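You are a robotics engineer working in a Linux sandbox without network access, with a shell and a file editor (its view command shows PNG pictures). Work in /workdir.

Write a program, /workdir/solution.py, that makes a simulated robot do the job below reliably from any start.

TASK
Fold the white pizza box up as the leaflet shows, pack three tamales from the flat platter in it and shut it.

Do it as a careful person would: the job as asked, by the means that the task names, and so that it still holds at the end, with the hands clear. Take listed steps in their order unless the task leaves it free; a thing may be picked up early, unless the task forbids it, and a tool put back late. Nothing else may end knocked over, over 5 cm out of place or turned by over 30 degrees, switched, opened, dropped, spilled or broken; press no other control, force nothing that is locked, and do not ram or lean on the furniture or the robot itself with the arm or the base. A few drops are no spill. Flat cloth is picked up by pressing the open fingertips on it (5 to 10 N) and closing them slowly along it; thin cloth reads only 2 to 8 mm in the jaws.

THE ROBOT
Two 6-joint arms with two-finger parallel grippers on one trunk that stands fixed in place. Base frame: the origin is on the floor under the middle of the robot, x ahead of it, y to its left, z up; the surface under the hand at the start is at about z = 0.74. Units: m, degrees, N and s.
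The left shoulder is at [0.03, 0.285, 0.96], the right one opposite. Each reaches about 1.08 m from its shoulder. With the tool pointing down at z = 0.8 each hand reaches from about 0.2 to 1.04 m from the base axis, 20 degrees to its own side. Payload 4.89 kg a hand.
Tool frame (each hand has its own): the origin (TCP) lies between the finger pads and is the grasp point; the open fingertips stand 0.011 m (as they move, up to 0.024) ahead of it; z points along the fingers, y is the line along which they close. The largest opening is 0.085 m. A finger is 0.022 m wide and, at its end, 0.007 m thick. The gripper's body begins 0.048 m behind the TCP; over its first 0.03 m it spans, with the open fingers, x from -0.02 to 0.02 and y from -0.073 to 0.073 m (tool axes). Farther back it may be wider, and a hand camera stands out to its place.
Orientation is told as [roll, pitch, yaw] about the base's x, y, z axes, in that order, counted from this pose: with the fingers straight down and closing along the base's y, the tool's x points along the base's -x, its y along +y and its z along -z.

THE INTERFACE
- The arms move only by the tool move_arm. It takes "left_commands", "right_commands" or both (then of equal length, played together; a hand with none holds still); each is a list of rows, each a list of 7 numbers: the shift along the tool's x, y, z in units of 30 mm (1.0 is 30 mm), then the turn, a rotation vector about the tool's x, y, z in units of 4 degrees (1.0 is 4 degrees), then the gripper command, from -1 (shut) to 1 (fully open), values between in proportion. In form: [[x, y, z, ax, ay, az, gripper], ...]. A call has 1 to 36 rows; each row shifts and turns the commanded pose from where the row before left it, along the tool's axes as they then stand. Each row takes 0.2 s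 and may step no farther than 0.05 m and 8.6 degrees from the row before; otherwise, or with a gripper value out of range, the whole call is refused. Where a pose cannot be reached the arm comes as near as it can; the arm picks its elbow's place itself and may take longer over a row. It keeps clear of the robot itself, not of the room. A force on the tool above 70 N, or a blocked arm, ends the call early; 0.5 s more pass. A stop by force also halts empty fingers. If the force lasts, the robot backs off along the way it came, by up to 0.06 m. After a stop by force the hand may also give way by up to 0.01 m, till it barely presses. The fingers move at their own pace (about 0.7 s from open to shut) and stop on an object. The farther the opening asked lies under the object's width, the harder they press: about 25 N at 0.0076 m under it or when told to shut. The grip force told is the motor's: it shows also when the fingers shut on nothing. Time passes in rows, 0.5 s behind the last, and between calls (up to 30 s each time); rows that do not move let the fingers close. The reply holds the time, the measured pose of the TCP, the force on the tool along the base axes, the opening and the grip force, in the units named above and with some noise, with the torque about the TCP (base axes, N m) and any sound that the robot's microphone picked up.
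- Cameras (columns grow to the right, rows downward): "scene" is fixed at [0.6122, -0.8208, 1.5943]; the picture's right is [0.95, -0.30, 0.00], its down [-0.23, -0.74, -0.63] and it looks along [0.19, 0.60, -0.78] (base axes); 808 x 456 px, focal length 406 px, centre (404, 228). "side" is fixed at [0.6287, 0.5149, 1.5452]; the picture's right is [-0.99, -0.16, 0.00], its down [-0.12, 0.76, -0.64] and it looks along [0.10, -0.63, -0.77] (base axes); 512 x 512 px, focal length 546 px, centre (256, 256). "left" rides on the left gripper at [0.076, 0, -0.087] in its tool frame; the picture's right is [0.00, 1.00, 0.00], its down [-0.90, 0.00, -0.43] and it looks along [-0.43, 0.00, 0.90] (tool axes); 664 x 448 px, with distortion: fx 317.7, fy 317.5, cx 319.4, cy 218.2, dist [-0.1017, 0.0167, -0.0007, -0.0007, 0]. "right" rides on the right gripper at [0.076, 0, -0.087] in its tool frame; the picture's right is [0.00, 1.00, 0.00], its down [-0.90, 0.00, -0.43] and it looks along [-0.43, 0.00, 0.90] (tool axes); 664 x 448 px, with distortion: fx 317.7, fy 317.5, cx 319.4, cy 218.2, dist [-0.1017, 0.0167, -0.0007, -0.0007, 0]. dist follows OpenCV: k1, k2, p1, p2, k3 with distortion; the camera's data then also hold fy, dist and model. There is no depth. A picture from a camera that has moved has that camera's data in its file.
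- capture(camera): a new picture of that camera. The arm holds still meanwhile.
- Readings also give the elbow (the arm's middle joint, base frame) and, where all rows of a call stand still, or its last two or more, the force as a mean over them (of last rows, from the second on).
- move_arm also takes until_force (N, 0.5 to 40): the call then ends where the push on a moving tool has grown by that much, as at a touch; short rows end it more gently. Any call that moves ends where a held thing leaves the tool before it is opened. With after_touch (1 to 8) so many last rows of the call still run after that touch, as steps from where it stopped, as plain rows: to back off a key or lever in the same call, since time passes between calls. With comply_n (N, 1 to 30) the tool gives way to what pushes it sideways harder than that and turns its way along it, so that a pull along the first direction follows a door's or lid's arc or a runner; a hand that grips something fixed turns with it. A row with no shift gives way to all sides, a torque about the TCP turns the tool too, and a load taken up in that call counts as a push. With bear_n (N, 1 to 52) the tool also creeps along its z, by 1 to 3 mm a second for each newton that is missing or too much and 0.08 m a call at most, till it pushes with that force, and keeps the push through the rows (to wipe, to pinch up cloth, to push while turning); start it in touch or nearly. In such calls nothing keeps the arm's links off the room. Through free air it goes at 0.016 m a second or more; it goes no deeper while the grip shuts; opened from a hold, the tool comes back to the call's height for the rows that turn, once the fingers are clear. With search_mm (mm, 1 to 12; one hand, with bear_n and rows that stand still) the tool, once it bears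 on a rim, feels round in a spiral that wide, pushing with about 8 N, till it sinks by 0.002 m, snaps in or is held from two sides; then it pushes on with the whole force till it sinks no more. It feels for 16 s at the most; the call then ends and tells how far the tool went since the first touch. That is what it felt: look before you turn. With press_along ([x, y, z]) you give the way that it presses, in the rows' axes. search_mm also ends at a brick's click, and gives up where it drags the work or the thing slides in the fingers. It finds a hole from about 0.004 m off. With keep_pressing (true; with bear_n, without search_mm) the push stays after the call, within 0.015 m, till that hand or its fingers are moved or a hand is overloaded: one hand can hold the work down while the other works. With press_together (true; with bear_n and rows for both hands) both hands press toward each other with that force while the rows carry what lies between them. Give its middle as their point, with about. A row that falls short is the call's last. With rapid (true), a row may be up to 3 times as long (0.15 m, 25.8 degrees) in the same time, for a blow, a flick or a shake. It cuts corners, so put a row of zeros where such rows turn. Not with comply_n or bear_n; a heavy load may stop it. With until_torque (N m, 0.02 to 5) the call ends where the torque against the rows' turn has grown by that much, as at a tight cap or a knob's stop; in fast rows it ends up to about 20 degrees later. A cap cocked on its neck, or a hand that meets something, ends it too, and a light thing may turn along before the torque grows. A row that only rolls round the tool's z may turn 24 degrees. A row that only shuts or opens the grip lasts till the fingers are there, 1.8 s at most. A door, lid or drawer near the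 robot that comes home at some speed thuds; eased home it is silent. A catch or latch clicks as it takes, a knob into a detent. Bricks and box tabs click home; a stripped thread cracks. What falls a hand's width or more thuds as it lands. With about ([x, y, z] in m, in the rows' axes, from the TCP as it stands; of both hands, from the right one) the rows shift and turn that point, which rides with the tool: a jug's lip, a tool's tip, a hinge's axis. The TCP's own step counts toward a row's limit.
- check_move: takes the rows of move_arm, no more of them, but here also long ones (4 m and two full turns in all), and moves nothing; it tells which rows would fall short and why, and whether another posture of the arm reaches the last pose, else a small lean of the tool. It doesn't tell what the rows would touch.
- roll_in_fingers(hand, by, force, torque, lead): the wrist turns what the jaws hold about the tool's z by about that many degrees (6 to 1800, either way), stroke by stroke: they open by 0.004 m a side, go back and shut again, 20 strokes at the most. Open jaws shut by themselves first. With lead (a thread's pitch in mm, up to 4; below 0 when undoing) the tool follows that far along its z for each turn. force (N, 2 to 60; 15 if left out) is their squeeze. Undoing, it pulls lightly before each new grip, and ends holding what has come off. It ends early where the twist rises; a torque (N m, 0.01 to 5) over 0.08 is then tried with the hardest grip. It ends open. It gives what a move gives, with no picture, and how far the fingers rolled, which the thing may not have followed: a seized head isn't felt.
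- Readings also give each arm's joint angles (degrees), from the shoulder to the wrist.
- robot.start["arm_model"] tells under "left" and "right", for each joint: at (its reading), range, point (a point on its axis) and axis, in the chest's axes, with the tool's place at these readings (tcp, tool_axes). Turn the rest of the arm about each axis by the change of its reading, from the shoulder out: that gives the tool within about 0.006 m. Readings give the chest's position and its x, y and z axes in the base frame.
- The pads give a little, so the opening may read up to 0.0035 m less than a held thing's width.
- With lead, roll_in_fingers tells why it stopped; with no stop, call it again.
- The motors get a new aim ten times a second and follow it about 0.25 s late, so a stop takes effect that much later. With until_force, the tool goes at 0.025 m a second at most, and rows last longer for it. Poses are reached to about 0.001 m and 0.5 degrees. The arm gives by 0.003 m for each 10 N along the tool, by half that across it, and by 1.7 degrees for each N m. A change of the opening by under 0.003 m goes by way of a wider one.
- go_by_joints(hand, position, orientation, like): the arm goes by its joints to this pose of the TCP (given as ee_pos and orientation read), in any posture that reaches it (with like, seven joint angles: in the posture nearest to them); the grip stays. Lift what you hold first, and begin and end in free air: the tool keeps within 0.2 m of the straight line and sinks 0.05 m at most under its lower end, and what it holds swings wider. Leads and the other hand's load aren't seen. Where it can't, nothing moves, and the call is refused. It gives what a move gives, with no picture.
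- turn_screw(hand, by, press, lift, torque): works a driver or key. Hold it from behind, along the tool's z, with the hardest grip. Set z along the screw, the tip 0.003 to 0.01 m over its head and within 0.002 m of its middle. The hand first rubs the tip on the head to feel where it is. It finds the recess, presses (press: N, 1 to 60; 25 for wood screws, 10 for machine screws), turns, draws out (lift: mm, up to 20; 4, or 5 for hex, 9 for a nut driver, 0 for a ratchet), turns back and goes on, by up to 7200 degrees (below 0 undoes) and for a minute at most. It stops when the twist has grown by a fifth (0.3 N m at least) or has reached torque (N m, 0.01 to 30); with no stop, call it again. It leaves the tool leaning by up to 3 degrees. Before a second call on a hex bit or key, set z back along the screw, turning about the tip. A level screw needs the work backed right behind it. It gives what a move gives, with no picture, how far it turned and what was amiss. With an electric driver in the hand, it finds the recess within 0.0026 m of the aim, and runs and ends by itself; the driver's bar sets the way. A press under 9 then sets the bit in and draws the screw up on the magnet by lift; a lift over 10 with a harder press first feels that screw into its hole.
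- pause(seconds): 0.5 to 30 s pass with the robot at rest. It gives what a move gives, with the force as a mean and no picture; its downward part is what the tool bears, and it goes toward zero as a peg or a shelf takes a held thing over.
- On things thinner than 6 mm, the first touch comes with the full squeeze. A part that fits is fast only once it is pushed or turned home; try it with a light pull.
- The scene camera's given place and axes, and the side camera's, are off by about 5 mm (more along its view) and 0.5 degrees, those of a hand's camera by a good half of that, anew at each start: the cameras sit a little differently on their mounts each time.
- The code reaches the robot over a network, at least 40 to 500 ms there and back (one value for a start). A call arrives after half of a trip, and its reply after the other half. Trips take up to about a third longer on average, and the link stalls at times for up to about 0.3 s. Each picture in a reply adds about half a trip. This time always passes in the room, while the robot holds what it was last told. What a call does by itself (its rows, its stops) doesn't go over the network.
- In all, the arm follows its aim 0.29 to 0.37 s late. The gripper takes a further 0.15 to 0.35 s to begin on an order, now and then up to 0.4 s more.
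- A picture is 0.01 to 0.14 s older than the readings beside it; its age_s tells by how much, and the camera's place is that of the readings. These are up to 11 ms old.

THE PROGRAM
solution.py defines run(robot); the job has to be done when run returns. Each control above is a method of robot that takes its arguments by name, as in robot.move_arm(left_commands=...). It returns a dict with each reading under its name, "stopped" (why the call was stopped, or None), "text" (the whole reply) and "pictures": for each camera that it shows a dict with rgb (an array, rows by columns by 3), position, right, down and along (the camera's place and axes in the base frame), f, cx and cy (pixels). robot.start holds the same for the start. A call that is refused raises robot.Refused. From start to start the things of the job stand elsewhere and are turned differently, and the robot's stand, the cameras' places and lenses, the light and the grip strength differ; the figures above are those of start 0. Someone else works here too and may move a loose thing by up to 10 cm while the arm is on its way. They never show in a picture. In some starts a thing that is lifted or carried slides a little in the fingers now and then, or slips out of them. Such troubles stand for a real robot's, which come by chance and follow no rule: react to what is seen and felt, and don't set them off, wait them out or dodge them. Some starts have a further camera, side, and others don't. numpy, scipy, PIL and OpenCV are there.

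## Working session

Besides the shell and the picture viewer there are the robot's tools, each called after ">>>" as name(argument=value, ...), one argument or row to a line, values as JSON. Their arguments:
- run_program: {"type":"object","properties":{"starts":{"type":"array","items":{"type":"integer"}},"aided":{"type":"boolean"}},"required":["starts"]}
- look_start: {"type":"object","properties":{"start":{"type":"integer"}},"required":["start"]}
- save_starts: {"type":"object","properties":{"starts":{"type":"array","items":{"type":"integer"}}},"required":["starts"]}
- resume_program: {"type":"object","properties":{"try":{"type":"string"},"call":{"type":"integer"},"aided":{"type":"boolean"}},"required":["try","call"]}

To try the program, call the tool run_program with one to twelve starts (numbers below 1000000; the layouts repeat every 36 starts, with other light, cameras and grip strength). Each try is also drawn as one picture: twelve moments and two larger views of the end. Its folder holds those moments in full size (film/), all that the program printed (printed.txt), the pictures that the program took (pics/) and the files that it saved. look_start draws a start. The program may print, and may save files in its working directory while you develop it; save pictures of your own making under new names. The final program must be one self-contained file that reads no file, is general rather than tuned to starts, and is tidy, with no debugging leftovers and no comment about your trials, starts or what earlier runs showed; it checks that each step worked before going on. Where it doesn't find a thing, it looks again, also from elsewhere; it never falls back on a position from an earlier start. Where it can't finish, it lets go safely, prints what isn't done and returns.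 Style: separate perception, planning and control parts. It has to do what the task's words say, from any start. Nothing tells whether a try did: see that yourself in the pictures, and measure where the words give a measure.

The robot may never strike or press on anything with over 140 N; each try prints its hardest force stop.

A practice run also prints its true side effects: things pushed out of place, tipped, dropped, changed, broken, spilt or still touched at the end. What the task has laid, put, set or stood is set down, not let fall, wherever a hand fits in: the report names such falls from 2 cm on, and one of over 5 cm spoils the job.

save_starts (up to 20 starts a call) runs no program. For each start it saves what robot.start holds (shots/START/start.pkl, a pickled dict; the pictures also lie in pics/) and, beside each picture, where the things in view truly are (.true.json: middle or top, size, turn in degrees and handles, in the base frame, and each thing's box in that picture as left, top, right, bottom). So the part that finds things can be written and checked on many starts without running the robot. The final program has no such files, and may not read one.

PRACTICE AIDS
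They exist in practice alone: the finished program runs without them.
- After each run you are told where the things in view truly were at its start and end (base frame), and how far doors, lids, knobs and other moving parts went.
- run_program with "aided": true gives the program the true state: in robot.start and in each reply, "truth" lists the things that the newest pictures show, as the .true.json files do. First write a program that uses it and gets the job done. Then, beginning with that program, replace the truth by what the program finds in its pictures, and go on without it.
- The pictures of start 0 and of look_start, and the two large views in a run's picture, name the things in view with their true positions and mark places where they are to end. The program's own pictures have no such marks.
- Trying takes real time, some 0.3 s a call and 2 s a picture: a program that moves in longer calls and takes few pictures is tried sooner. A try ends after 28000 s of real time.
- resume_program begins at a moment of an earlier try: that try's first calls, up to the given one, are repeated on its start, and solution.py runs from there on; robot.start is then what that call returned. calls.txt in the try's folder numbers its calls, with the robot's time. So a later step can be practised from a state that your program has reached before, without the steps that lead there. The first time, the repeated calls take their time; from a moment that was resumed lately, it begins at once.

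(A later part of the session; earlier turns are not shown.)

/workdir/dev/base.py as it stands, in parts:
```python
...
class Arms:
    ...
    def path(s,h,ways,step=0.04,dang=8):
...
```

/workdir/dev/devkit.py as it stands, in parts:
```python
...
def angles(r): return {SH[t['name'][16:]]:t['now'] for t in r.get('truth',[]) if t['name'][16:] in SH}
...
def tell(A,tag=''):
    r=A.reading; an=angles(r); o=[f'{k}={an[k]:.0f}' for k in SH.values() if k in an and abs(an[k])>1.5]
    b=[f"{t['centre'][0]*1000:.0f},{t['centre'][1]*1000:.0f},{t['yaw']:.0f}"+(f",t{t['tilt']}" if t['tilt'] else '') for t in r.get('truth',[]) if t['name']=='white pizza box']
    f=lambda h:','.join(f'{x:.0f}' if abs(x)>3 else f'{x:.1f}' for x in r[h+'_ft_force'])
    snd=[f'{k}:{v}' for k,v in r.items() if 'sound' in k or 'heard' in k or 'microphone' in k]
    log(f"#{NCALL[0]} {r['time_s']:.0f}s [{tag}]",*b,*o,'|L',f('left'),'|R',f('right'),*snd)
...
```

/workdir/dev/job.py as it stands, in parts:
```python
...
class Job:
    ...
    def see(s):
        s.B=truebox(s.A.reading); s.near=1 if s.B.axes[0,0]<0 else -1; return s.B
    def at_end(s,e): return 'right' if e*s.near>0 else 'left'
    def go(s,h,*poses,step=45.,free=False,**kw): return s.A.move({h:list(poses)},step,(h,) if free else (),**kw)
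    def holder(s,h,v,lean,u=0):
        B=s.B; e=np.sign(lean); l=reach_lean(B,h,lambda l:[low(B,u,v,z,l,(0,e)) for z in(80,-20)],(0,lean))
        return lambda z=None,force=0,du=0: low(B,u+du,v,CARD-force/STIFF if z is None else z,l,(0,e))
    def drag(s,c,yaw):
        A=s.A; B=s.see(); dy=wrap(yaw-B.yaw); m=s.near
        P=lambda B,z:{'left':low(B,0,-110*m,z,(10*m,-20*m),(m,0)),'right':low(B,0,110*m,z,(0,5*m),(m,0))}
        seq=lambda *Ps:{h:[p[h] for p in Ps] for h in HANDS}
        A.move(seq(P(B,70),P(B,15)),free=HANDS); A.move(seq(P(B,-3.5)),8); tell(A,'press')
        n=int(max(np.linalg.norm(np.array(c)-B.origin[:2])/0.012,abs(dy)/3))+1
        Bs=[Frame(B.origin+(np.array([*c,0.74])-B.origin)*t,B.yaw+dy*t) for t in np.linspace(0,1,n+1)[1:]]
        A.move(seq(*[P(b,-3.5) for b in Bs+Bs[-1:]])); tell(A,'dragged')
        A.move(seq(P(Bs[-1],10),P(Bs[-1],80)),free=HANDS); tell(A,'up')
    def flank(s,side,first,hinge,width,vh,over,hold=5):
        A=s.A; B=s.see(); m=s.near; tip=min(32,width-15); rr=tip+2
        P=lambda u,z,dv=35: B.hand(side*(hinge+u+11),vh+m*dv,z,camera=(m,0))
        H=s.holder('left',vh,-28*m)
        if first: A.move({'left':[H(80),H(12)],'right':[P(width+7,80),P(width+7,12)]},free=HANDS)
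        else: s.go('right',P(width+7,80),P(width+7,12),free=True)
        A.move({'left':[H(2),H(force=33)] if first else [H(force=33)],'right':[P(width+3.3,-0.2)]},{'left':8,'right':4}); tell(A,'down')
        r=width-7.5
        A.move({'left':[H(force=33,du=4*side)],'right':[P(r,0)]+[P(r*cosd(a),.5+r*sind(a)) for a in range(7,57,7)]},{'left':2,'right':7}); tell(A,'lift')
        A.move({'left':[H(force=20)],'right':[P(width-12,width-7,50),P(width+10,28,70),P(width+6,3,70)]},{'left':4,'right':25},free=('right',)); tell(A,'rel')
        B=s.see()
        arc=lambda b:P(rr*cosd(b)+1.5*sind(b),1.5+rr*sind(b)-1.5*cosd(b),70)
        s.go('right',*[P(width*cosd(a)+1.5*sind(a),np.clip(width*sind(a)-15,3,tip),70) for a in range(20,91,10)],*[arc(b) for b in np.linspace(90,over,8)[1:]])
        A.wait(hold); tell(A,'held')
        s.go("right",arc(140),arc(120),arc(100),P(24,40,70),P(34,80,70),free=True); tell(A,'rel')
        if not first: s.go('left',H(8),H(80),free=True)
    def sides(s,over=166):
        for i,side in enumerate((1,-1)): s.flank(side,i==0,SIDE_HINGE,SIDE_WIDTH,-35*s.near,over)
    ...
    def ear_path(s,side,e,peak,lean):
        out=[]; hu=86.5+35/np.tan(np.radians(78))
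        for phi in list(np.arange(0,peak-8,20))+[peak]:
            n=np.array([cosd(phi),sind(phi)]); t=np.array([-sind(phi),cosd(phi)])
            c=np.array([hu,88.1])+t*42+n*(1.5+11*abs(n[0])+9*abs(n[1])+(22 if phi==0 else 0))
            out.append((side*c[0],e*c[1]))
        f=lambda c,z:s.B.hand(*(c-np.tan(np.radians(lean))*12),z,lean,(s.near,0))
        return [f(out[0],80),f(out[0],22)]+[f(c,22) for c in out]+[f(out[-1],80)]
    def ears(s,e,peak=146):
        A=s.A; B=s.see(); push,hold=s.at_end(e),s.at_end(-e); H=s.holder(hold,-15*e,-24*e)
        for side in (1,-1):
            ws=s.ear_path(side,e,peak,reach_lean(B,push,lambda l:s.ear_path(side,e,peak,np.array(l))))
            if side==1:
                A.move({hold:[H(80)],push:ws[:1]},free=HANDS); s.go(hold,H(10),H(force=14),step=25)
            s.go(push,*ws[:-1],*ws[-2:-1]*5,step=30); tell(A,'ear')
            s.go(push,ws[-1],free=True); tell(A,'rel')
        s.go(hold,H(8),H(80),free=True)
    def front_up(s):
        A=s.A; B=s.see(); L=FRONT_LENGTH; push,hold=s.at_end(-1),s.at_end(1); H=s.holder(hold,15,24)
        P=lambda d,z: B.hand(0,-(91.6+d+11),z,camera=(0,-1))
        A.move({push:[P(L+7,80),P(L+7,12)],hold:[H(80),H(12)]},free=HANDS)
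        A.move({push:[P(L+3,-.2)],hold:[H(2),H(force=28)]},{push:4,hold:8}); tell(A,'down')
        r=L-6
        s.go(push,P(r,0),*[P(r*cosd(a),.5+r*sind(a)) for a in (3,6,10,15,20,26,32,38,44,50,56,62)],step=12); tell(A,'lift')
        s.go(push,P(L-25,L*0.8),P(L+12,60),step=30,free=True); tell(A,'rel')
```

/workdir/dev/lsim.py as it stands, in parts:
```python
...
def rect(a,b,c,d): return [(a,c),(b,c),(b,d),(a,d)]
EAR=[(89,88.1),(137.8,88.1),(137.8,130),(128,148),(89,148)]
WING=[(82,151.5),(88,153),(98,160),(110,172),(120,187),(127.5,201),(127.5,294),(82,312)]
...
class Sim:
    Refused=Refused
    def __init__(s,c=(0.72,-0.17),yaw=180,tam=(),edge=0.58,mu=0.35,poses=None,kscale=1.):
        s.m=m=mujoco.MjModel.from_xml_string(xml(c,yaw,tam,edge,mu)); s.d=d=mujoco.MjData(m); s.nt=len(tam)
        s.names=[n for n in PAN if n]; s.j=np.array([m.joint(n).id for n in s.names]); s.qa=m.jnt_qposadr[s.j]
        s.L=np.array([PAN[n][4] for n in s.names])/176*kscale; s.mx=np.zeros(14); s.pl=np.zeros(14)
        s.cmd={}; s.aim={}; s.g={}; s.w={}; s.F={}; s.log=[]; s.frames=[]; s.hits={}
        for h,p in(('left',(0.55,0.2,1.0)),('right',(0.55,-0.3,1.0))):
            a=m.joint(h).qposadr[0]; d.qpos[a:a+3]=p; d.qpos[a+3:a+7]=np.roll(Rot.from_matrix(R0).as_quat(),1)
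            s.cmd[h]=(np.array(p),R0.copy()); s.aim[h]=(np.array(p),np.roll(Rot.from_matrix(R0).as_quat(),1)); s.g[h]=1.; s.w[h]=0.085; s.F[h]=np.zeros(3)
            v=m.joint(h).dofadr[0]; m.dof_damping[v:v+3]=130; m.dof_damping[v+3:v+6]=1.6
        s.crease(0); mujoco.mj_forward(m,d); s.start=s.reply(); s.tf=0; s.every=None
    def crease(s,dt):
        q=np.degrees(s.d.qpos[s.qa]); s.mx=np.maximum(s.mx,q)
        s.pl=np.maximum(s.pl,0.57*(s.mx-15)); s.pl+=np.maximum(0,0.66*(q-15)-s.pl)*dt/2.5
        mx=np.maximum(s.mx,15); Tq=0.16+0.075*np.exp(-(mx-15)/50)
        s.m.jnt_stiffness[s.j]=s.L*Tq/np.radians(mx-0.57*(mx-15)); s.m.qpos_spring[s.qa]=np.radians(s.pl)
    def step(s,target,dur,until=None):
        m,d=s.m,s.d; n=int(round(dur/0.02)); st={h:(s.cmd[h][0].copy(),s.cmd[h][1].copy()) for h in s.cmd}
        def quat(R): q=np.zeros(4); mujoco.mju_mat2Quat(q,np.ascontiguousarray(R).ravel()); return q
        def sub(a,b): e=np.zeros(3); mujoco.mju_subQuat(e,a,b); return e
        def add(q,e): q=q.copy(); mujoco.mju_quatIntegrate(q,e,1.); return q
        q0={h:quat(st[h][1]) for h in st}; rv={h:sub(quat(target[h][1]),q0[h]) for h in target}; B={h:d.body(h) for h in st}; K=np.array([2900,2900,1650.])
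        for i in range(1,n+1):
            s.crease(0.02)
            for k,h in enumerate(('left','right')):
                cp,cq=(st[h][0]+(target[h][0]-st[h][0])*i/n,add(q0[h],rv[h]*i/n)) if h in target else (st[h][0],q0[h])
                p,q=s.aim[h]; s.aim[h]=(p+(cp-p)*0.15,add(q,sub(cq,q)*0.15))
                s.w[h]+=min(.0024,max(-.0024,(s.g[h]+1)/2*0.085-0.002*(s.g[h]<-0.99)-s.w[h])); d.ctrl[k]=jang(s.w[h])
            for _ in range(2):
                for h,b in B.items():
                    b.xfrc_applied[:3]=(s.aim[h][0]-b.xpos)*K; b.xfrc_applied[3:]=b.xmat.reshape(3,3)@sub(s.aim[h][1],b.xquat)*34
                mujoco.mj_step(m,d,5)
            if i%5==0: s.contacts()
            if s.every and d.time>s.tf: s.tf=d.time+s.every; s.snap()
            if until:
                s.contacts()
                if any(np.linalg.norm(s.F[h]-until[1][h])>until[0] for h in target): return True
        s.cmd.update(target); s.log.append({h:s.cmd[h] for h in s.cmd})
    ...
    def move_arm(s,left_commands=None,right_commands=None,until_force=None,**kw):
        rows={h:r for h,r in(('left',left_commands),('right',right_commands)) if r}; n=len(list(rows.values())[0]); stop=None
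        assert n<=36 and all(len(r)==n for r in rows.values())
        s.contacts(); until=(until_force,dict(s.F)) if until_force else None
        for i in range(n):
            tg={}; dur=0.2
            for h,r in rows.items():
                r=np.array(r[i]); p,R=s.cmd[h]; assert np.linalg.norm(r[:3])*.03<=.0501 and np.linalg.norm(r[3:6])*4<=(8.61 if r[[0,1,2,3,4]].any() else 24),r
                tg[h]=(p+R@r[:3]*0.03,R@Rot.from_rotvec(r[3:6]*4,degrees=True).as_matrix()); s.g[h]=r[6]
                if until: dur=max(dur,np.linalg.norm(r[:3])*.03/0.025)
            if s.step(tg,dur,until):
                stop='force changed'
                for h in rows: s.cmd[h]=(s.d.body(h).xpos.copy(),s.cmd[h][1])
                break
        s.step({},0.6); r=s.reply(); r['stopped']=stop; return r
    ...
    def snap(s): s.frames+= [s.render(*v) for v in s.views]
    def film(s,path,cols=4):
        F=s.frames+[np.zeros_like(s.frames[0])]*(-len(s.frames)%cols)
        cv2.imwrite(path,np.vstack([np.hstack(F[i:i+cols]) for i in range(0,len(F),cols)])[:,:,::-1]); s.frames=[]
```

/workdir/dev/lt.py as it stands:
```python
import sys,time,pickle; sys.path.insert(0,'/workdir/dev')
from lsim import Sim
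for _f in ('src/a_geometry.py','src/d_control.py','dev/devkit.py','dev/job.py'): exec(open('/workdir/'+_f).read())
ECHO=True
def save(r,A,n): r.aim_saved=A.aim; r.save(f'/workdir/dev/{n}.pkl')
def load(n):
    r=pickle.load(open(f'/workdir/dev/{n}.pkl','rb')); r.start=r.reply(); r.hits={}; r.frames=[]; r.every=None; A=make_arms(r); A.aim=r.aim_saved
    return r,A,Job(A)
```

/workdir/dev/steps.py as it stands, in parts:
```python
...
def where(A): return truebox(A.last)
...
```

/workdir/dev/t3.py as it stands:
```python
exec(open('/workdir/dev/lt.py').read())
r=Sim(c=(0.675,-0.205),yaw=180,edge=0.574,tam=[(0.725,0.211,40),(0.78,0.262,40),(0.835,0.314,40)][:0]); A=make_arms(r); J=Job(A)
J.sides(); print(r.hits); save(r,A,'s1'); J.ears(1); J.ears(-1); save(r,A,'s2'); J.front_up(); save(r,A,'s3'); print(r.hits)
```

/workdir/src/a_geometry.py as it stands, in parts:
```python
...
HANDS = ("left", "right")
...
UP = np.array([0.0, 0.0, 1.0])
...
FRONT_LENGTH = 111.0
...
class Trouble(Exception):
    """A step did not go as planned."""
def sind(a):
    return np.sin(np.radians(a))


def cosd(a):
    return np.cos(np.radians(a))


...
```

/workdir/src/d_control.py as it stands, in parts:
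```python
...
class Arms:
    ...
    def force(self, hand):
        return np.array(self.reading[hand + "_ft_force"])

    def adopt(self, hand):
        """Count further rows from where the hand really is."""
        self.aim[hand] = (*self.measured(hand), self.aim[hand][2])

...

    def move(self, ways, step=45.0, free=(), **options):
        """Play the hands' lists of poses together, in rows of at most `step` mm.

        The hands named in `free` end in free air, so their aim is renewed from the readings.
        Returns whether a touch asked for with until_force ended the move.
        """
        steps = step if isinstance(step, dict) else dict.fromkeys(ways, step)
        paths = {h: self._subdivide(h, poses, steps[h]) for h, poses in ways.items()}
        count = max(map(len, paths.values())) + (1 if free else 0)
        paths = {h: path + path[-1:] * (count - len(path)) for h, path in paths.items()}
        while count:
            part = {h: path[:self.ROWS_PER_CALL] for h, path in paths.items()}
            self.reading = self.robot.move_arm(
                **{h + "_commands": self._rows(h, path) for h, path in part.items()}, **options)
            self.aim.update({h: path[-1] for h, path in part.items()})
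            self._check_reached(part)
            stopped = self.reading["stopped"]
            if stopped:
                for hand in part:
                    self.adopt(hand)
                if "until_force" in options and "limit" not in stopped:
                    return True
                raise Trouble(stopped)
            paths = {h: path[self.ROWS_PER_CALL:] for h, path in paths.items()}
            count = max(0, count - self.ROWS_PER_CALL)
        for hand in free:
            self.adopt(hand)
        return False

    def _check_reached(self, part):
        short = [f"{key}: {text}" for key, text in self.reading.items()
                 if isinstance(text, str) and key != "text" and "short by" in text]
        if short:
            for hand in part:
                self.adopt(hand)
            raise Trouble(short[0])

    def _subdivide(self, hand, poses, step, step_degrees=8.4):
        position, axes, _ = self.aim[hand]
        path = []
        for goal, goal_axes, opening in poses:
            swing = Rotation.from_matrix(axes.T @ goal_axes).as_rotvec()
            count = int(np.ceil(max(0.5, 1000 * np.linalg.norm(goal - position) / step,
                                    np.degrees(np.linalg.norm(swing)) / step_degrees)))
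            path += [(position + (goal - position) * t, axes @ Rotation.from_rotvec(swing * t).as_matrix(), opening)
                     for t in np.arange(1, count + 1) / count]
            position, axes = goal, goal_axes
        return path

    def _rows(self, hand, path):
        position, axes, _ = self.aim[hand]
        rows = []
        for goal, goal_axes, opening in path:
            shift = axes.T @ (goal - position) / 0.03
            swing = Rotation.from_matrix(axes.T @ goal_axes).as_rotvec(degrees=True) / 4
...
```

>>> run_program(
  starts=[0],
  aided=true,
)

```text
start 0: the program ran to its end; ended at 66 s after 48 calls; force stops 0; side effects: none; picture: runs/017_start0/film.png
truly, at the start (base frame, m): white pizza box middle [0.751, -0.257, 0.741], turned -171.0 degrees; tamale middle [0.725, 0.111, 0.759], turned 137.0 degrees; white pizza box inside top [0.751, -0.258, 0.743], turned -171.0 degrees; tamale middle [0.835, 0.214, 0.759], turned 136.0 degrees; tamale middle [0.78, 0.162, 0.759], turned 131.0 degrees; white pizza box right side middle [0.639, -0.274, 0.741], turned to 0.0 degrees (shut 90.0, open 0.0); white pizza box right back ear middle [0.657, -0.39, 0.741], turned to 0.0 degrees (shut 90.0, open 0.0); white pizza box right front ear middle [0.621, -0.158, 0.741], turned to -0.0 degrees (shut 90.0, open 0.0); flat platter middle [0.78, 0.162, 0.744], turned 133.0 degrees; white pizza box back wall middle [0.769, -0.373, 0.741], turned to -0.0 degrees (shut 90.0, open 0.0); white pizza box front wall middle [0.733, -0.14, 0.741], turned to -0.0 degrees (shut 90.0, open 0.0); white pizza box right lid wing middle [0.685, -0.504, 0.741], turned to 0.0 degrees (shut 90.0, open 0.0); white pizza box wall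 top middle [0.728, -0.11, 0.741], turned to -0.0 degrees (shut 90.0, open 0.0); white pizza box inner wall middle [0.724, -0.081, 0.741], turned to -0.0 degrees (shut 90.0, open 0.0); white pizza box lid middle [0.786, -0.485, 0.741], turned to 0.0 degrees (shut 90.0, open 0.0); white pizza box left side middle [0.863, -0.239, 0.741], turned to 0.0 degrees (shut 90.0, open 0.0)
truly, at the end (base frame, m): white pizza box middle [0.751, -0.257, 0.741], turned -171.0 degrees; tamale middle [0.725, 0.111, 0.759], turned 137.0 degrees; white pizza box inside top [0.751, -0.258, 0.743], turned -171.0 degrees; tamale middle [0.835, 0.214, 0.759], turned 136.0 degrees; tamale middle [0.78, 0.162, 0.759], turned 131.0 degrees; white pizza box right side middle [0.639, -0.274, 0.741], turned to 0.0 degrees (shut 90.0, open 0.0); white pizza box right back ear middle [0.657, -0.39, 0.741], turned to 0.0 degrees (shut 90.0, open 0.0); white pizza box right front ear middle [0.621, -0.158, 0.741], turned to -0.0 degrees (shut 90.0, open 0.0); flat platter middle [0.78, 0.162, 0.744], turned 133.0 degrees; white pizza box back wall middle [0.769, -0.373, 0.741], turned to -0.0 degrees (shut 90.0, open 0.0); white pizza box front wall middle [0.733, -0.14, 0.741], turned to -0.0 degrees (shut 90.0, open 0.0); white pizza box right lid wing middle [0.685, -0.504, 0.741], turned to 0.0 degrees (shut 90.0, open 0.0); white pizza box wall top middle [0.728, -0.11, 0.741], turned to -0.0 degrees (shut 90.0, open 0.0); white pizza box inner wall middle [0.724, -0.081, 0.741], turned to -0.0 degrees (shut 90.0, open 0.0); white pizza box lid middle [0.786, -0.485, 0.741], turned to 0.0 degrees (shut 90.0, open 0.0); white pizza box left side middle [0.863, -0.239, 0.741], turned to 0.0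 degrees (shut 90.0, open 0.0)
truly, parts that move: white pizza box right side turns from 90 (shut) to 0 (open) degrees: 0 at the start, 0 to 0 on the way, 0 at the end; white pizza box right back ear turns from 90 (shut) to 0 (open) degrees: 0 at the start, 0 to 0 on the way, 0 at the end; white pizza box right front ear turns from 90 (shut) to 0 (open) degrees: -0 at the start, -0 to -0 on the way, -0 at the end; white pizza box back wall turns from 90 (shut) to 0 (open) degrees: -0 at the start, -0 to -0 on the way, -0 at the end; white pizza box front wall turns from 90 (shut) to 0 (open) degrees: -0 at the start, -0 to -0 on the way, -0 at the end; white pizza box right lid wing turns from 90 (shut) to 0 (open) degrees: 0 at the start, 0 to 0 on the way, 0 at the end; white pizza box wall top turns from 90 (shut) to 0 (open) degrees: -0 at the start, -0 to -0 on the way, -0 at the end; white pizza box inner wall turns from 90 (shut) to 0 (open) degrees: -0 at the start, -0 to -0 on the way, -0 at the end
```

```bash
cd /workdir && cat runs/017_start0/log.txt
```

```text
0.02 1 before 1.69 after 1.58 corr 0.93 diff 0.61 [ 1.6 -1.3 -3.  -1.   0.8  1.4]
0.02 4 before 1.13 after 1.15 corr 0.93 diff 0.42 [ 0.1  0.9 -0.4  0.  -0.8  2. ]
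0.3 1 before 1.35 after 0.91 corr 0.74 diff 0.94 [1.5 1.2 0.4 1.5 0.9 0.4]
0.3 4 before 1.14 after 0.58 corr 0.48 diff 1.0 [ 0.   0.2 -0.3  1.   0.5  0.2]
1 1 before 1.5 after 1.13 corr 0.88 diff 0.75 [ 0.2 -0.9 -0.3  0.3 -1.8  0. ]
1 4 before 1.3 after 0.42 corr 0.22 diff 1.27 [-0.7  0.1 -0.6 -0.2 -0.4 -0.3]
3 1 before 1.04 after 0.89 corr 0.86 diff 0.53 [ 1.8  1.1  0.9  0.5  0.8 -0.4]
3 4 before 1.18 after 0.4 corr 0.14 diff 1.19 [-0.4  0.5  0.6 -0.6 -0.3  0.1]
```

```bash
cd /workdir && python3 - <<'E'
s=open('src/d_control.py').read()
a=s.index('    def move('); b=s.index('    def _check_reached')
s=s[:a]+'''    def move(self, ways, step=45.0, exact=(), **options):
        """Play the hands' lists of poses together, in rows of at most `step` mm.

        Long rows end a millimetre or two off, so the hands named in `exact` end with short ones.
        Returns whether a touch asked for with until_force ended the move.
        """
        steps = step if isinstance(step, dict) else dict.fromkeys(ways, step)
        paths = {h: self._subdivide(h, poses, steps[h], h in exact) for h, poses in ways.items()}
        count = max(map(len, paths.values()))
        paths = {h: path + path[-1:] * (count - len(path)) for h, path in paths.items()}
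        for first in range(0, count, self.ROWS_PER_CALL):
            part = {h: path[first:first + self.ROWS_PER_CALL] for h, path in paths.items()}
            self.reading = self.robot.move_arm(
                **{h + "_commands": self._rows(h, path) for h, path in part.items()}, **options)
            self.aim.update({h: path[-1] for h, path in part.items()})
            self._check_reached(part)
            stopped = self.reading["stopped"]
            if stopped:
                for hand in part:
                    self.adopt(hand)
                if "until_force" in options and "limit" not in stopped:
                    return True
                raise Trouble(stopped)
        return False

'''+s[b:]
s=s.replace("def _subdivide(self, hand, poses, step, step_degrees=8.4):\n        position, axes, _ = self.aim[hand]\n        path = []","def _subdivide(self, hand, poses, step, exact, step_degrees=8.4):\n        position, axes, _ = self.aim[hand]\n        path = []")
s=s.replace("""            position, axes = goal, goal_axes
        return path
""","""            position, axes = goal, goal_axes
        if exact:
            back = next((p - position for p, _, _ in [self.aim[hand], *path][::-1]
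                         if np.linalg.norm(p - position) > 0.001), UP * 0.002)
            back *= min(1.0, 0.004 / np.linalg.norm(back))
            path[-1:] = [(position + back * t, *path[-1][1:]) for t in (1.0, 0.75, 0.5, 0.25, 0.0)]
        return path
""")
open('src/d_control.py','w').write(s)
s=open('dev/lsim.py').read()
s=s.replace("EAR=[(89,88.1),(137.8,88.1),(137.8,130),(128,148),(89,148)]","EAR=[(89.9,88.1),(137.8,88.1),(137.8,130),(128,148),(89.9,148)]")
s=s.replace("s.cmd={}; s.aim={}","s.rng=np.random.default_rng(seed); s.e={h:np.zeros(3) for h in('left','right')}; s.ef=dict(s.e); s.cmd={}; s.aim={}").replace("kscale=1.)","kscale=1.,seed=0)")
s=s.replace("p,q=s.aim[h]; s.aim[h]=(p+(cp-p)*0.15","cp=cp+s.e[h]; p,q=s.aim[h]; s.aim[h]=(p+(cp-p)*0.15")
s=s.replace("                if until: dur=","                L=np.linalg.norm(r[:3])*30\n                if L>0.1: s.e[h]=s.e[h]*0.65+s.rng.normal(size=3)*min(1.,0.09*L)/1000\n                if until: dur=")
s=s.replace("s.pl=np.maximum(s.pl,0.57*(s.mx-15)); s.pl+=","s.pl=np.minimum(s.pl,np.where(q<-15,0.66*(q+15),999)); s.pl=np.where(s.mx>15,np.maximum(s.pl,0.57*(s.mx-15)),s.pl); s.pl+=(q>15)*")
open('dev/lsim.py','w').write(s)
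s=open('dev/job.py').read()
s=s.replace("free=HANDS","exact=HANDS").replace("free=('right',)","exact=()").replace("free=False,**kw): return s.A.move({h:list(poses)},step,(h,) if free else (),**kw)","exact=False,**kw): return s.A.move({h:list(poses)},step,(h,) if exact else (),**kw)")
s=s.replace("P(width+7,12),free=True)","P(width+7,12),exact=True)").replace(",free=True","").replace("over=166","over=164")
s=s.replace("list(np.arange(0,peak-8,20))+[peak]:","list(np.arange(-20,peak-8,20))+[peak,120,100,80,60]:").replace("22 if phi==0","18 if phi==-20")
s=s.replace("s.go(push,*ws[:-1],*ws[-2:-1]*5,step=30); tell(A,'ear')\n            s.go(push,ws[-1])","s.go(push,*ws[:-5],*ws[-6:-5]*5,step=30); tell(A,'ear')\n            s.go(push,*ws[-5:])")
open('dev/job.py','w').write(s)
E
time python3 dev/t3.py
```

```text
#2 6s [down] 675,-205,180 |L 0.6,1.0,32 |R 0.0,0.0,0.0
#3 8s [lift] 676,-205,-180 RS=22 |L 11,0.5,33 |R 0.0,0.0,0.0
#4 10s [rel] 676,-205,-180 RS=22 |L 0.6,0.2,21 |R 0.0,0.0,0.0
#6 19s [held] 681,-204,-178 RS=140 RF=-6 RB=-6 |L 4,1.2,21 |R -16,-1.5,21
#7 20s [rel] 681,-204,-178 RS=85 |L 4,1.1,21 |R 0.0,0.0,0.0
#9 25s [down] 681,-204,-178 RS=83 |L -11,-0.2,36 |R 0.6,-0.0,1.3
#10 27s [lift] 681,-204,-179 RS=83 LS=56 |L -19,-1.4,34 |R 13,-0.0,12
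#11 29s [rel] 683,-204,-179 RS=82 LS=24 |L -2.6,-0.0,20 |R 0.0,0.0,0.0
#13 38s [held] 680,-204,-179 RS=81 LS=139 LF=-5 LB=-6 |L -4,-0.6,20 |R 14,2.9,19
#14 39s [rel] 680,-204,-179 RS=81 LS=85 |L -4,-0.5,20 |R 0.0,0.0,0.0
{}
#18 49s [ear] 681,-204,-179 RS=81 LS=82 RB=150 |L 0.2,-0.5,14 |R 0.5,-1.2,0.3
#19 51s [rel] 681,-204,-179 RS=80 LS=82 RB=86 |L 0.2,-0.5,14 |R 0.0,0.0,0.0
#20 56s [ear] 680,-204,-180 RS=80 LS=81 RB=86 LB=147 |L -0.5,-0.3,14 |R -0.4,-1.3,0.3
#21 58s [rel] 680,-204,-180 RS=80 LS=80 RB=86 LB=84 |L -0.5,-0.3,14 |R 0.0,0.0,0.0
#25 68s [ear] 680,-204,-180 RS=81 LS=81 RF=151 RB=84 LB=83 |L 0.5,1.3,0.2 |R 0.1,0.8,15
#26 70s [rel] 680,-204,-180 RS=78 LS=81 RF=87 RB=84 LB=83 |L 0.0,0.0,0.0 |R 0.1,0.8,15
#27 75s [ear] 680,-204,-180 RS=80 LS=82 RF=86 LF=149 RB=84 LB=82 |L -0.5,1.2,0.4 |R -0.0,0.6,15
#28 77s [rel] 680,-204,-180 RS=80 LS=79 RF=86 LF=86 RB=84 LB=82 |L 0.0,0.0,0.0 |R -0.0,0.6,15
#31 84s [down] 680,-204,-180 RS=81 LS=80 RF=85 LF=85 RB=84 LB=82 |L -0.0,0.6,1.3 |R -2.8,-2.2,30
#32 87s [lift] 680,-206,-179 RS=81 LS=80 RF=85 LF=85 RB=83 LB=82 WT=3 |L 0.0,0.0,0.0 |R -2.1,-4,30
#33 88s [rel] 680,-206,-179 RS=81 LS=81 RF=85 LF=84 RB=83 LB=82 WT=4 |L 0.0,0.0,0.0 |R -2.0,-4,30
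{('right_backa', 'right back ear0'): np.float64(3.5), ('right_backa', 'left back ear0'): np.float64(2.2), ('left_backb', 'right front ear0'): np.float64(2.3), ('left_backb', 'left front ear0'): np.float64(3.0)}
real	0m27.852s
user	0m27.106s
sys	0m0.335s
```

```bash
cd /workdir && cat > dev/t4.py <<'E'
exec(open('/workdir/dev/lt.py').read())
ECHO=True; log=lambda *a:None
def trial(seed,ov,z0,fine,zb):
    r,A,J=load('s2'); r.rng=np.random.default_rng(seed); s=J
    B=s.see(); L=FRONT_LENGTH; push,hold=s.at_end(-1),s.at_end(1); H=s.holder(hold,15,24)
    P=lambda d,z: B.hand(0,-(91.6+d+11),z,camera=(0,-1))
    A.move({push:[P(L+7,80),P(L+7,12)],hold:[H(80),H(12)]})
    A.move({push:[P(L+4,z0)],hold:[H(2),H(force=30)]},{push:3,hold:6})
    rr=L-ov
    s.go(push,P(rr,z0),*[P(rr*cosd(a),zb+rr*sind(a)) for a in (3,6,10)],step=fine); a=angles(A.reading); o=f"{a['FW']:.0f},{a['WT']:.0f},{a['IW']:.0f},F{np.linalg.norm(A.force(push)):.0f}"
    s.go(push,*[P(rr*cosd(a),zb+rr*sind(a)) for a in (15,20,26,32,38,44,50,56,62)],step=12); a=angles(A.reading)
    return o+f">{a['FW']:.0f},{a['WT']:.0f},{a['IW']:.0f},F{np.linalg.norm(A.force(push)):.0f}"
for cfg in eval(sys.argv[1]): print(cfg,[trial(k,*cfg) for k in range(4)])
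E
(python3 dev/t4.py "[(6,-1,2.5,0),(4,-1,2.5,0),(8,-1,2.5,0)]" & python3 dev/t4.py "[(6,-1,2.5,-2),(8,-1,2.5,-2),(6,-1,12,0)]"; wait)
```

```text
(6, -1, 2.5, -2) ['4,5,4,F12>44,22,10,F4', '3,6,5,F14>0,3,-0,F0', '4,4,4,F12>39,30,12,F5', '4,5,5,F13>39,30,12,F5']
(8, -1, 2.5, -2) ['4,5,5,F14>40,28,10,F4', '3,6,6,F15>33,41,12,F4', '4,5,4,F13>-0,5,-0,F0', '3,6,5,F15>36,36,12,F5']
(6, -1, 12, 0) ['5,5,5,F11>9,0,-0,F0', '4,5,5,F12>44,24,11,F5', '5,5,5,F11>4,5,-0,F0', '4,6,5,F13>5,3,-0,F0']
(6, -1, 2.5, 0) ['5,6,5,F12>49,14,10,F5', '4,6,6,F13>-0,-0,0,F0', '5,5,5,F11>13,3,-0,F0', '4,6,5,F12>14,2,-0,F0']
(4, -1, 2.5, 0) ['5,5,4,F10>16,-0,-0,F0', '5,5,5,F10>45,17,14,F8', '5,4,4,F9>49,13,12,F7', '5,5,4,F10>3,-0,-0,F0']
(8, -1, 2.5, 0) ['4,6,6,F13>0,0,-0,F0', '3,6,6,F15>-0,2,-0,F0', '4,6,5,F13>40,28,12,F5', '4,6,6,F14>40,26,12,F5']
```

```bash
cd /workdir && cat > dev/t4.py <<'E'
exec(open('/workdir/dev/lt.py').read())
ECHO=True; log=lambda *a:None
def trial(seed,ov,amax,k,deep,err=0):
    r,A,J=load('s2'); r.rng=np.random.default_rng(seed); s=J
    B=s.see(); L=FRONT_LENGTH; push,hold=s.at_end(-1),s.at_end(1); H=s.holder(hold,15,24)
    def P(d,z,a=0,deep=0): return B.hand(0,-(91.6+err+d+11*cosd(a)-deep*sind(a)),z-11*sind(a)-deep*cosd(a),(0,-a),camera=(0,-1))
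    A.move({push:[P(L+7,80),P(L+7,12)],hold:[H(80),H(12)]})
    A.move({push:[P(L+4,-1)],hold:[H(2),H(force=30)]},{push:3,hold:6})
    rr=L-ov; Q=lambda t:P(rr*cosd(t),rr*sind(t)-1,min(amax,k*t),np.clip((t-12)*0.7,0,deep))
    s.go(push,*[Q(t) for t in (0,1,2,4,6,8,10,12)],step=2.5); a=angles(A.reading); o=f"{a['FW']:.0f},{a['WT']:.0f},{a['IW']:.0f},F{np.linalg.norm(A.force(push)):.0f}"
    s.go(push,*[Q(t) for t in (15,18,22,26,32,38,44,50,56,62)],step=12); a=angles(A.reading)
    return o+f">{a['FW']:.0f},{a['WT']:.0f},{a['IW']:.0f},F{np.linalg.norm(A.force(push)):.0f}"+str(r.hits or '')
for cfg in eval(sys.argv[1]): print(cfg,[trial(k,*cfg) for k in range(4)])
E
(python3 dev/t4.py "[(6,30,3,15),(6,20,2,15),(6,30,3,15,2.5)]" & python3 dev/t4.py "[(8,30,3,15),(8,20,2,15),(6,30,3,15,-2.5)]"; wait)
```

```text
(6, 30, 3, 15) ['5,6,6,F11>-0,-0,0,F0', '4,8,7,F13>-0,2,1,F0', '5,6,6,F11>-0,2,2,F0', '5,7,6,F12>0,-0,-0,F0']
(6, 20, 2, 15) ['5,6,6,F11>-0,-0,0,F0', '4,8,7,F14>-0,18,2,F0', '5,6,6,F11>-0,5,13,F0', '5,7,6,F13>-0,4,2,F0']
(6, 30, 3, 15, 2.5) ['6,6,5,F7>-0,0,-0,F0', '5,6,6,F11>-0,4,20,F0', '6,5,5,F9>-0,-0,0,F0', '6,5,5,F10>-0,-0,0,F0']
(8, 30, 3, 15) ['5,7,7,F13>0,-0,-0,F0', '4,8,8,F14>-0,0,0,F0', '5,7,6,F12>-0,1,1,F0', '4,7,7,F14>-0,2,1,F0']
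(8, 20, 2, 15) ['5,7,6,F13>-0,18,1,F0', '3,8,8,F15>-0,6,13,F0', '5,7,6,F12>-0,4,15,F0', '4,8,7,F14>-0,16,4,F0']
(6, 30, 3, 15, -2.5) ['5,7,7,F13>0,-0,-0,F0', '4,8,8,F13>-0,17,1,F0', '5,7,6,F13>-0,1,1,F0', '4,8,7,F14>-0,4,21,F0']
```

```bash
cd /workdir && cat > dev/t5.py <<'E'
exec(open('/workdir/dev/lt.py').read())
seed,ov,amax,k,deep,err=0,6,30,3,15,0
r,A,J=load('s2'); r.rng=np.random.default_rng(seed); s=J; r.views=[(0,2,(0,-150,50),1.9)]
B=s.see(); L=FRONT_LENGTH; push,hold=s.at_end(-1),s.at_end(1); H=s.holder(hold,15,24)
def P(d,z,a=0,deep=0): return B.hand(0,-(91.6+err+d+11*cosd(a)-deep*sind(a)),z-11*sind(a)-deep*cosd(a),(0,-a),camera=(0,-1))
A.move({push:[P(L+7,80),P(L+7,12)],hold:[H(80),H(12)]})
A.move({push:[P(L+4,-1)],hold:[H(2),H(force=30)]},{push:3,hold:6})
rr=L-ov; Q=lambda t:P(rr*cosd(t),rr*sind(t)-1,min(amax,k*t),np.clip((t-12)*0.7,0,deep))
s.go(push,*[Q(t) for t in (0,1,2,4,6)],step=2.5); r.snap()
for t in (8,10,12,15,18,22,26): s.go(push,Q(t),step=3); r.snap(); tell(A,t)
r.film('pics/a.png')
E
python3 dev/t5.py
```

```text
#4 87s [8] 680,-206,-179 RS=81 LS=80 RF=85 LF=85 RB=83 LB=82 FW=4 WT=4 IW=4 |L 1.3,12,0.8 |R -2.2,-3.0,28
#5 88s [10] 680,-206,-179 RS=81 LS=81 RF=85 LF=85 RB=83 LB=82 FW=4 WT=5 IW=5 |L 0.6,12,1.1 |R -2.2,-3,28
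#6 89s [12] 680,-206,-179 RS=81 LS=81 RF=85 LF=84 RB=83 LB=82 FW=6 WT=6 IW=6 |L -0.5,11,1.2 |R -2.1,-3,28
#7 90s [15] 680,-206,-179 RS=81 LS=81 RF=85 LF=84 RB=83 LB=82 FW=6 WT=8 IW=8 |L 0.0,11,1.5 |R -2.1,-3,28
#8 91s [18] 680,-207,-179 RS=81 LS=81 RF=84 LF=84 RB=83 LB=82 FW=8 WT=9 IW=8 |L 0.2,9,1.3 |R -1.8,-4,28
#9 92s [22] 680,-207,-179 RS=81 LS=81 RF=84 LF=84 RB=83 LB=82 FW=11 WT=10 IW=9 |L -0.7,8,1.1 |R -1.7,-4,28
#10 93s [26] 680,-207,-179 RS=81 LS=81 RF=84 LF=84 RB=83 LB=82 FW=13 WT=12 IW=11 |L -0.2,7,1.0 |R -1.7,-3,28
```

View /workdir/pics/a.png

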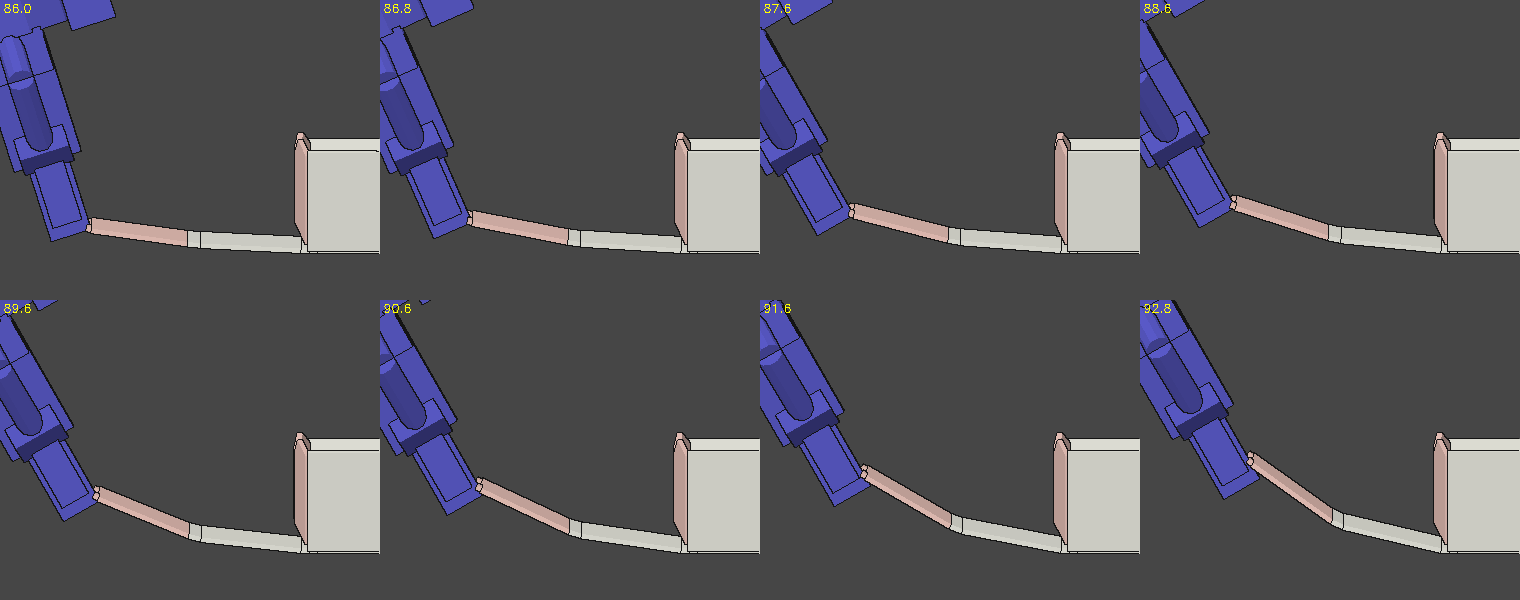

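```bash
cd /workdir && sed -i 's/^s.go(push,\*\[Q(t) for t in (0,1,2,4,6)\],step=2.5); r.snap()/s.go(push,*[Q(t) for t in (0,1,2,4,6,8,10,12)],step=2.5); r.every=0.3/; s/^for t in (8,10.*/s.go(push,*[Q(t) for t in (15,18,22,26,32,38,44,50,56,62)],step=12); r.frames=r.frames[:8]/' dev/t5.py && python3 dev/t5.py
```

```text
(no output)
```

View /workdir/pics/a.png

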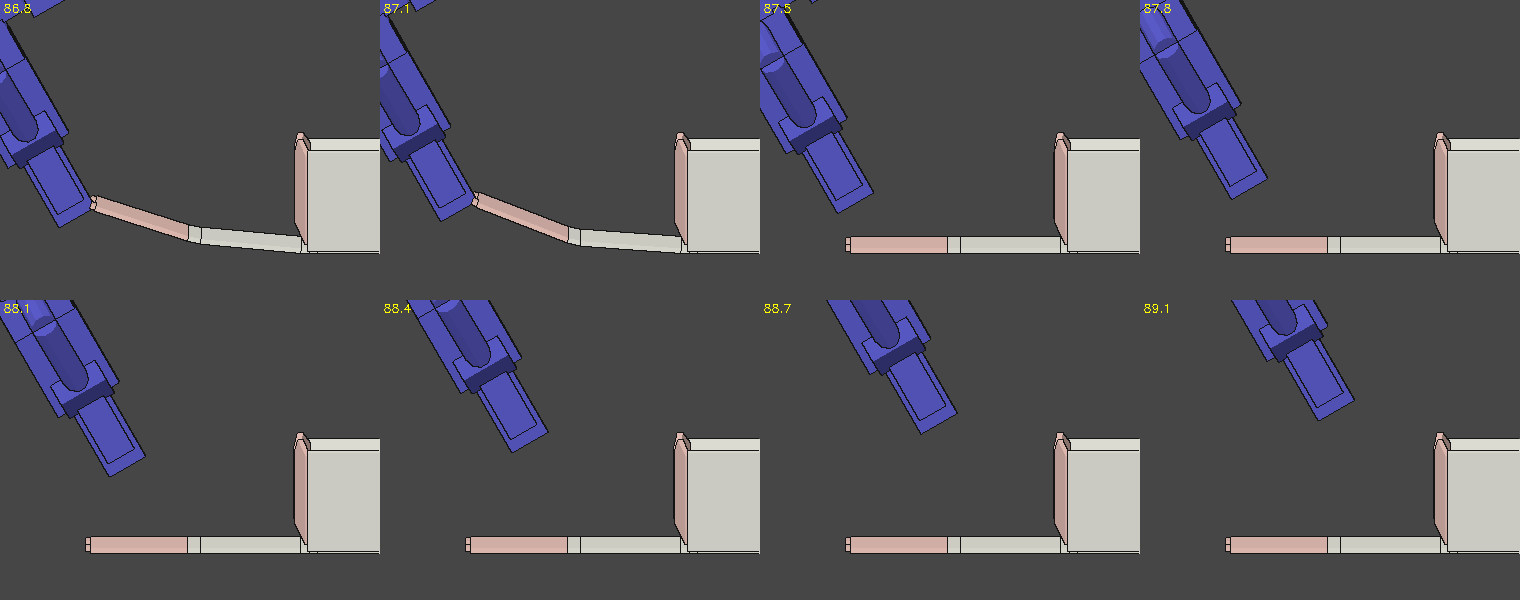

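```bash
cd /workdir && python3 - <<'E'
s=open('dev/job.py').read()
a=s.index("    def front_up(s):")
s=s[:a]+'''    def front_up(s):
        A=s.A; B=s.see(); L=FRONT_LENGTH; push,hold=s.at_end(-1),s.at_end(1); H=s.holder(hold,15,24)
        P=lambda d,z: s.B.hand(0,-(91.6+d+11),z,camera=(0,-1))
        A.move({push:[P(L+7,80),P(L+7,12)],hold:[H(80),H(12)]}); s.go(hold,H(2),H(force=30),step=5,exact=True)
        r=L-5.5
        for k in range(4):
            s.see(); s.go(push,P(L+7,12),step=30); s.go(push,P(L+4,-1),step=3.5)
            s.go(push,P(r,-1),*[P(r*cosd(a),-.5+r*sind(a)) for a in (3,6,10)],step=2.5)
            s.go(push,*[P(r*cosd(a),-.5+r*sind(a)) for a in range(14,55,4)],step=4); tell(A,'lift')
            ok=np.linalg.norm(A.force(push))>2
            s.go(push,P(L-22,L*0.75),P(L+12,60),step=30); tell(A,'rel')
            if ok: break
'''
open('dev/job.py','w').write(s)
E
cat > dev/t4.py <<'E'
exec(open('/workdir/dev/lt.py').read())
r,A,J=load('s2'); J.front_up(); save(r,A,'s3')
E
python3 dev/t4.py
cat > dev/t5.py <<'E'
exec(open('/workdir/dev/lt.py').read())
r,A,J=load('s3'); r.views=[(0,2,(0,-70,55),1.9),(-50,35,(0,-70,45),1.7)]
B=J.see(); L=111; w=45; back=w/2+7
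def F(v,z,a,side,w=w): return B.hand(0,v-side*cosd(a),z-side*sind(a),(0,-a),(1,0),w)
J.go('left',F(-91.6-L-8,60,0,back),F(-91.6-L-6,12,0,back))
J.go('left',*[F(-91.6-L*cosd(a)-2,L*sind(a)-15,0,back) for a in range(16,91,8)],F(-93,100,0,back),step=30); tell(A,'up'); save(r,A,'s4')
for v,z in ((-83,100),(-73,98),(-63,94),(-54,88),(-47,79),(-43,68),(-43,58)):
    J.go('left',F(v,z,min(30,(v+93)*0.7),back),step=30); tell(A,f'roll{v},{z}')
    if v in(-83,-54,-47) or z==58: r.snap()
r.film('pics/a.png'); print(r.hits)
E
python3 dev/t5.py
```

```text
#6 95s [lift] 680,-205,-179 RS=81 LS=81 RF=84 LF=84 RB=83 LB=81 FW=42 WT=12 IW=12 |L 1.5,6,4 |R -1.7,-2.1,31
#7 96s [rel] 680,-205,-179 RS=81 LS=81 RF=84 LF=84 RB=83 LB=81 FW=16 |L 0.0,0.0,0.0 |R -1.6,-2.1,31
#2 102s [up] 680,-206,-179 RS=81 LS=81 RF=89 LF=89 RB=83 LB=81 FW=86 WT=6 IW=5 |L -0.1,1.7,-0.6 |R -1.4,-2.0,31
#3 103s [roll-83,100] 680,-206,-179 RS=81 LS=81 RF=91 LF=91 RB=83 LB=81 FW=91 WT=7 IW=6 |L -0.2,2.1,-0.4 |R -1.4,-1.9,31
#4 104s [roll-73,98] 680,-206,-179 RS=81 LS=81 RF=96 LF=96 RB=83 LB=81 FW=92 WT=11 IW=10 |L -1.3,3.0,1.0 |R -1.3,-1.9,31
#5 104s [roll-63,94] 680,-206,-179 RS=80 LS=80 RF=114 LF=114 RB=83 LB=81 FW=94 WT=16 IW=13 |L -2.7,5,0.9 |R -1.3,-1.9,31
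#6 105s [roll-54,88] 680,-206,-179 RS=73 LS=73 RF=118 LF=118 RB=83 LB=81 FW=99 WT=20 IW=12 |L 0.4,2.9,4 |R -1.3,-1.9,31
#7 106s [roll-47,79] 680,-206,-179 RS=71 LS=71 RF=120 LF=119 RB=83 LB=81 FW=100 WT=32 IW=14 |L 0.3,1.0,6 |R -1.2,-1.9,31
#8 107s [roll-43,68] 680,-206,-179 RS=75 LS=75 RF=125 LF=125 RB=83 LB=81 FW=98 WT=52 IW=13 |L 2.0,0.2,9 |R -1.2,-1.8,31
#9 108s [roll-43,58] 680,-206,-179 RS=80 LS=80 RF=130 LF=130 RB=83 LB=81 FW=95 WT=65 IW=12 |L -0.4,-0.1,14 |R -1.2,-1.8,31
{('left_backb', 'inner wall0'): np.float64(8.8)}
```

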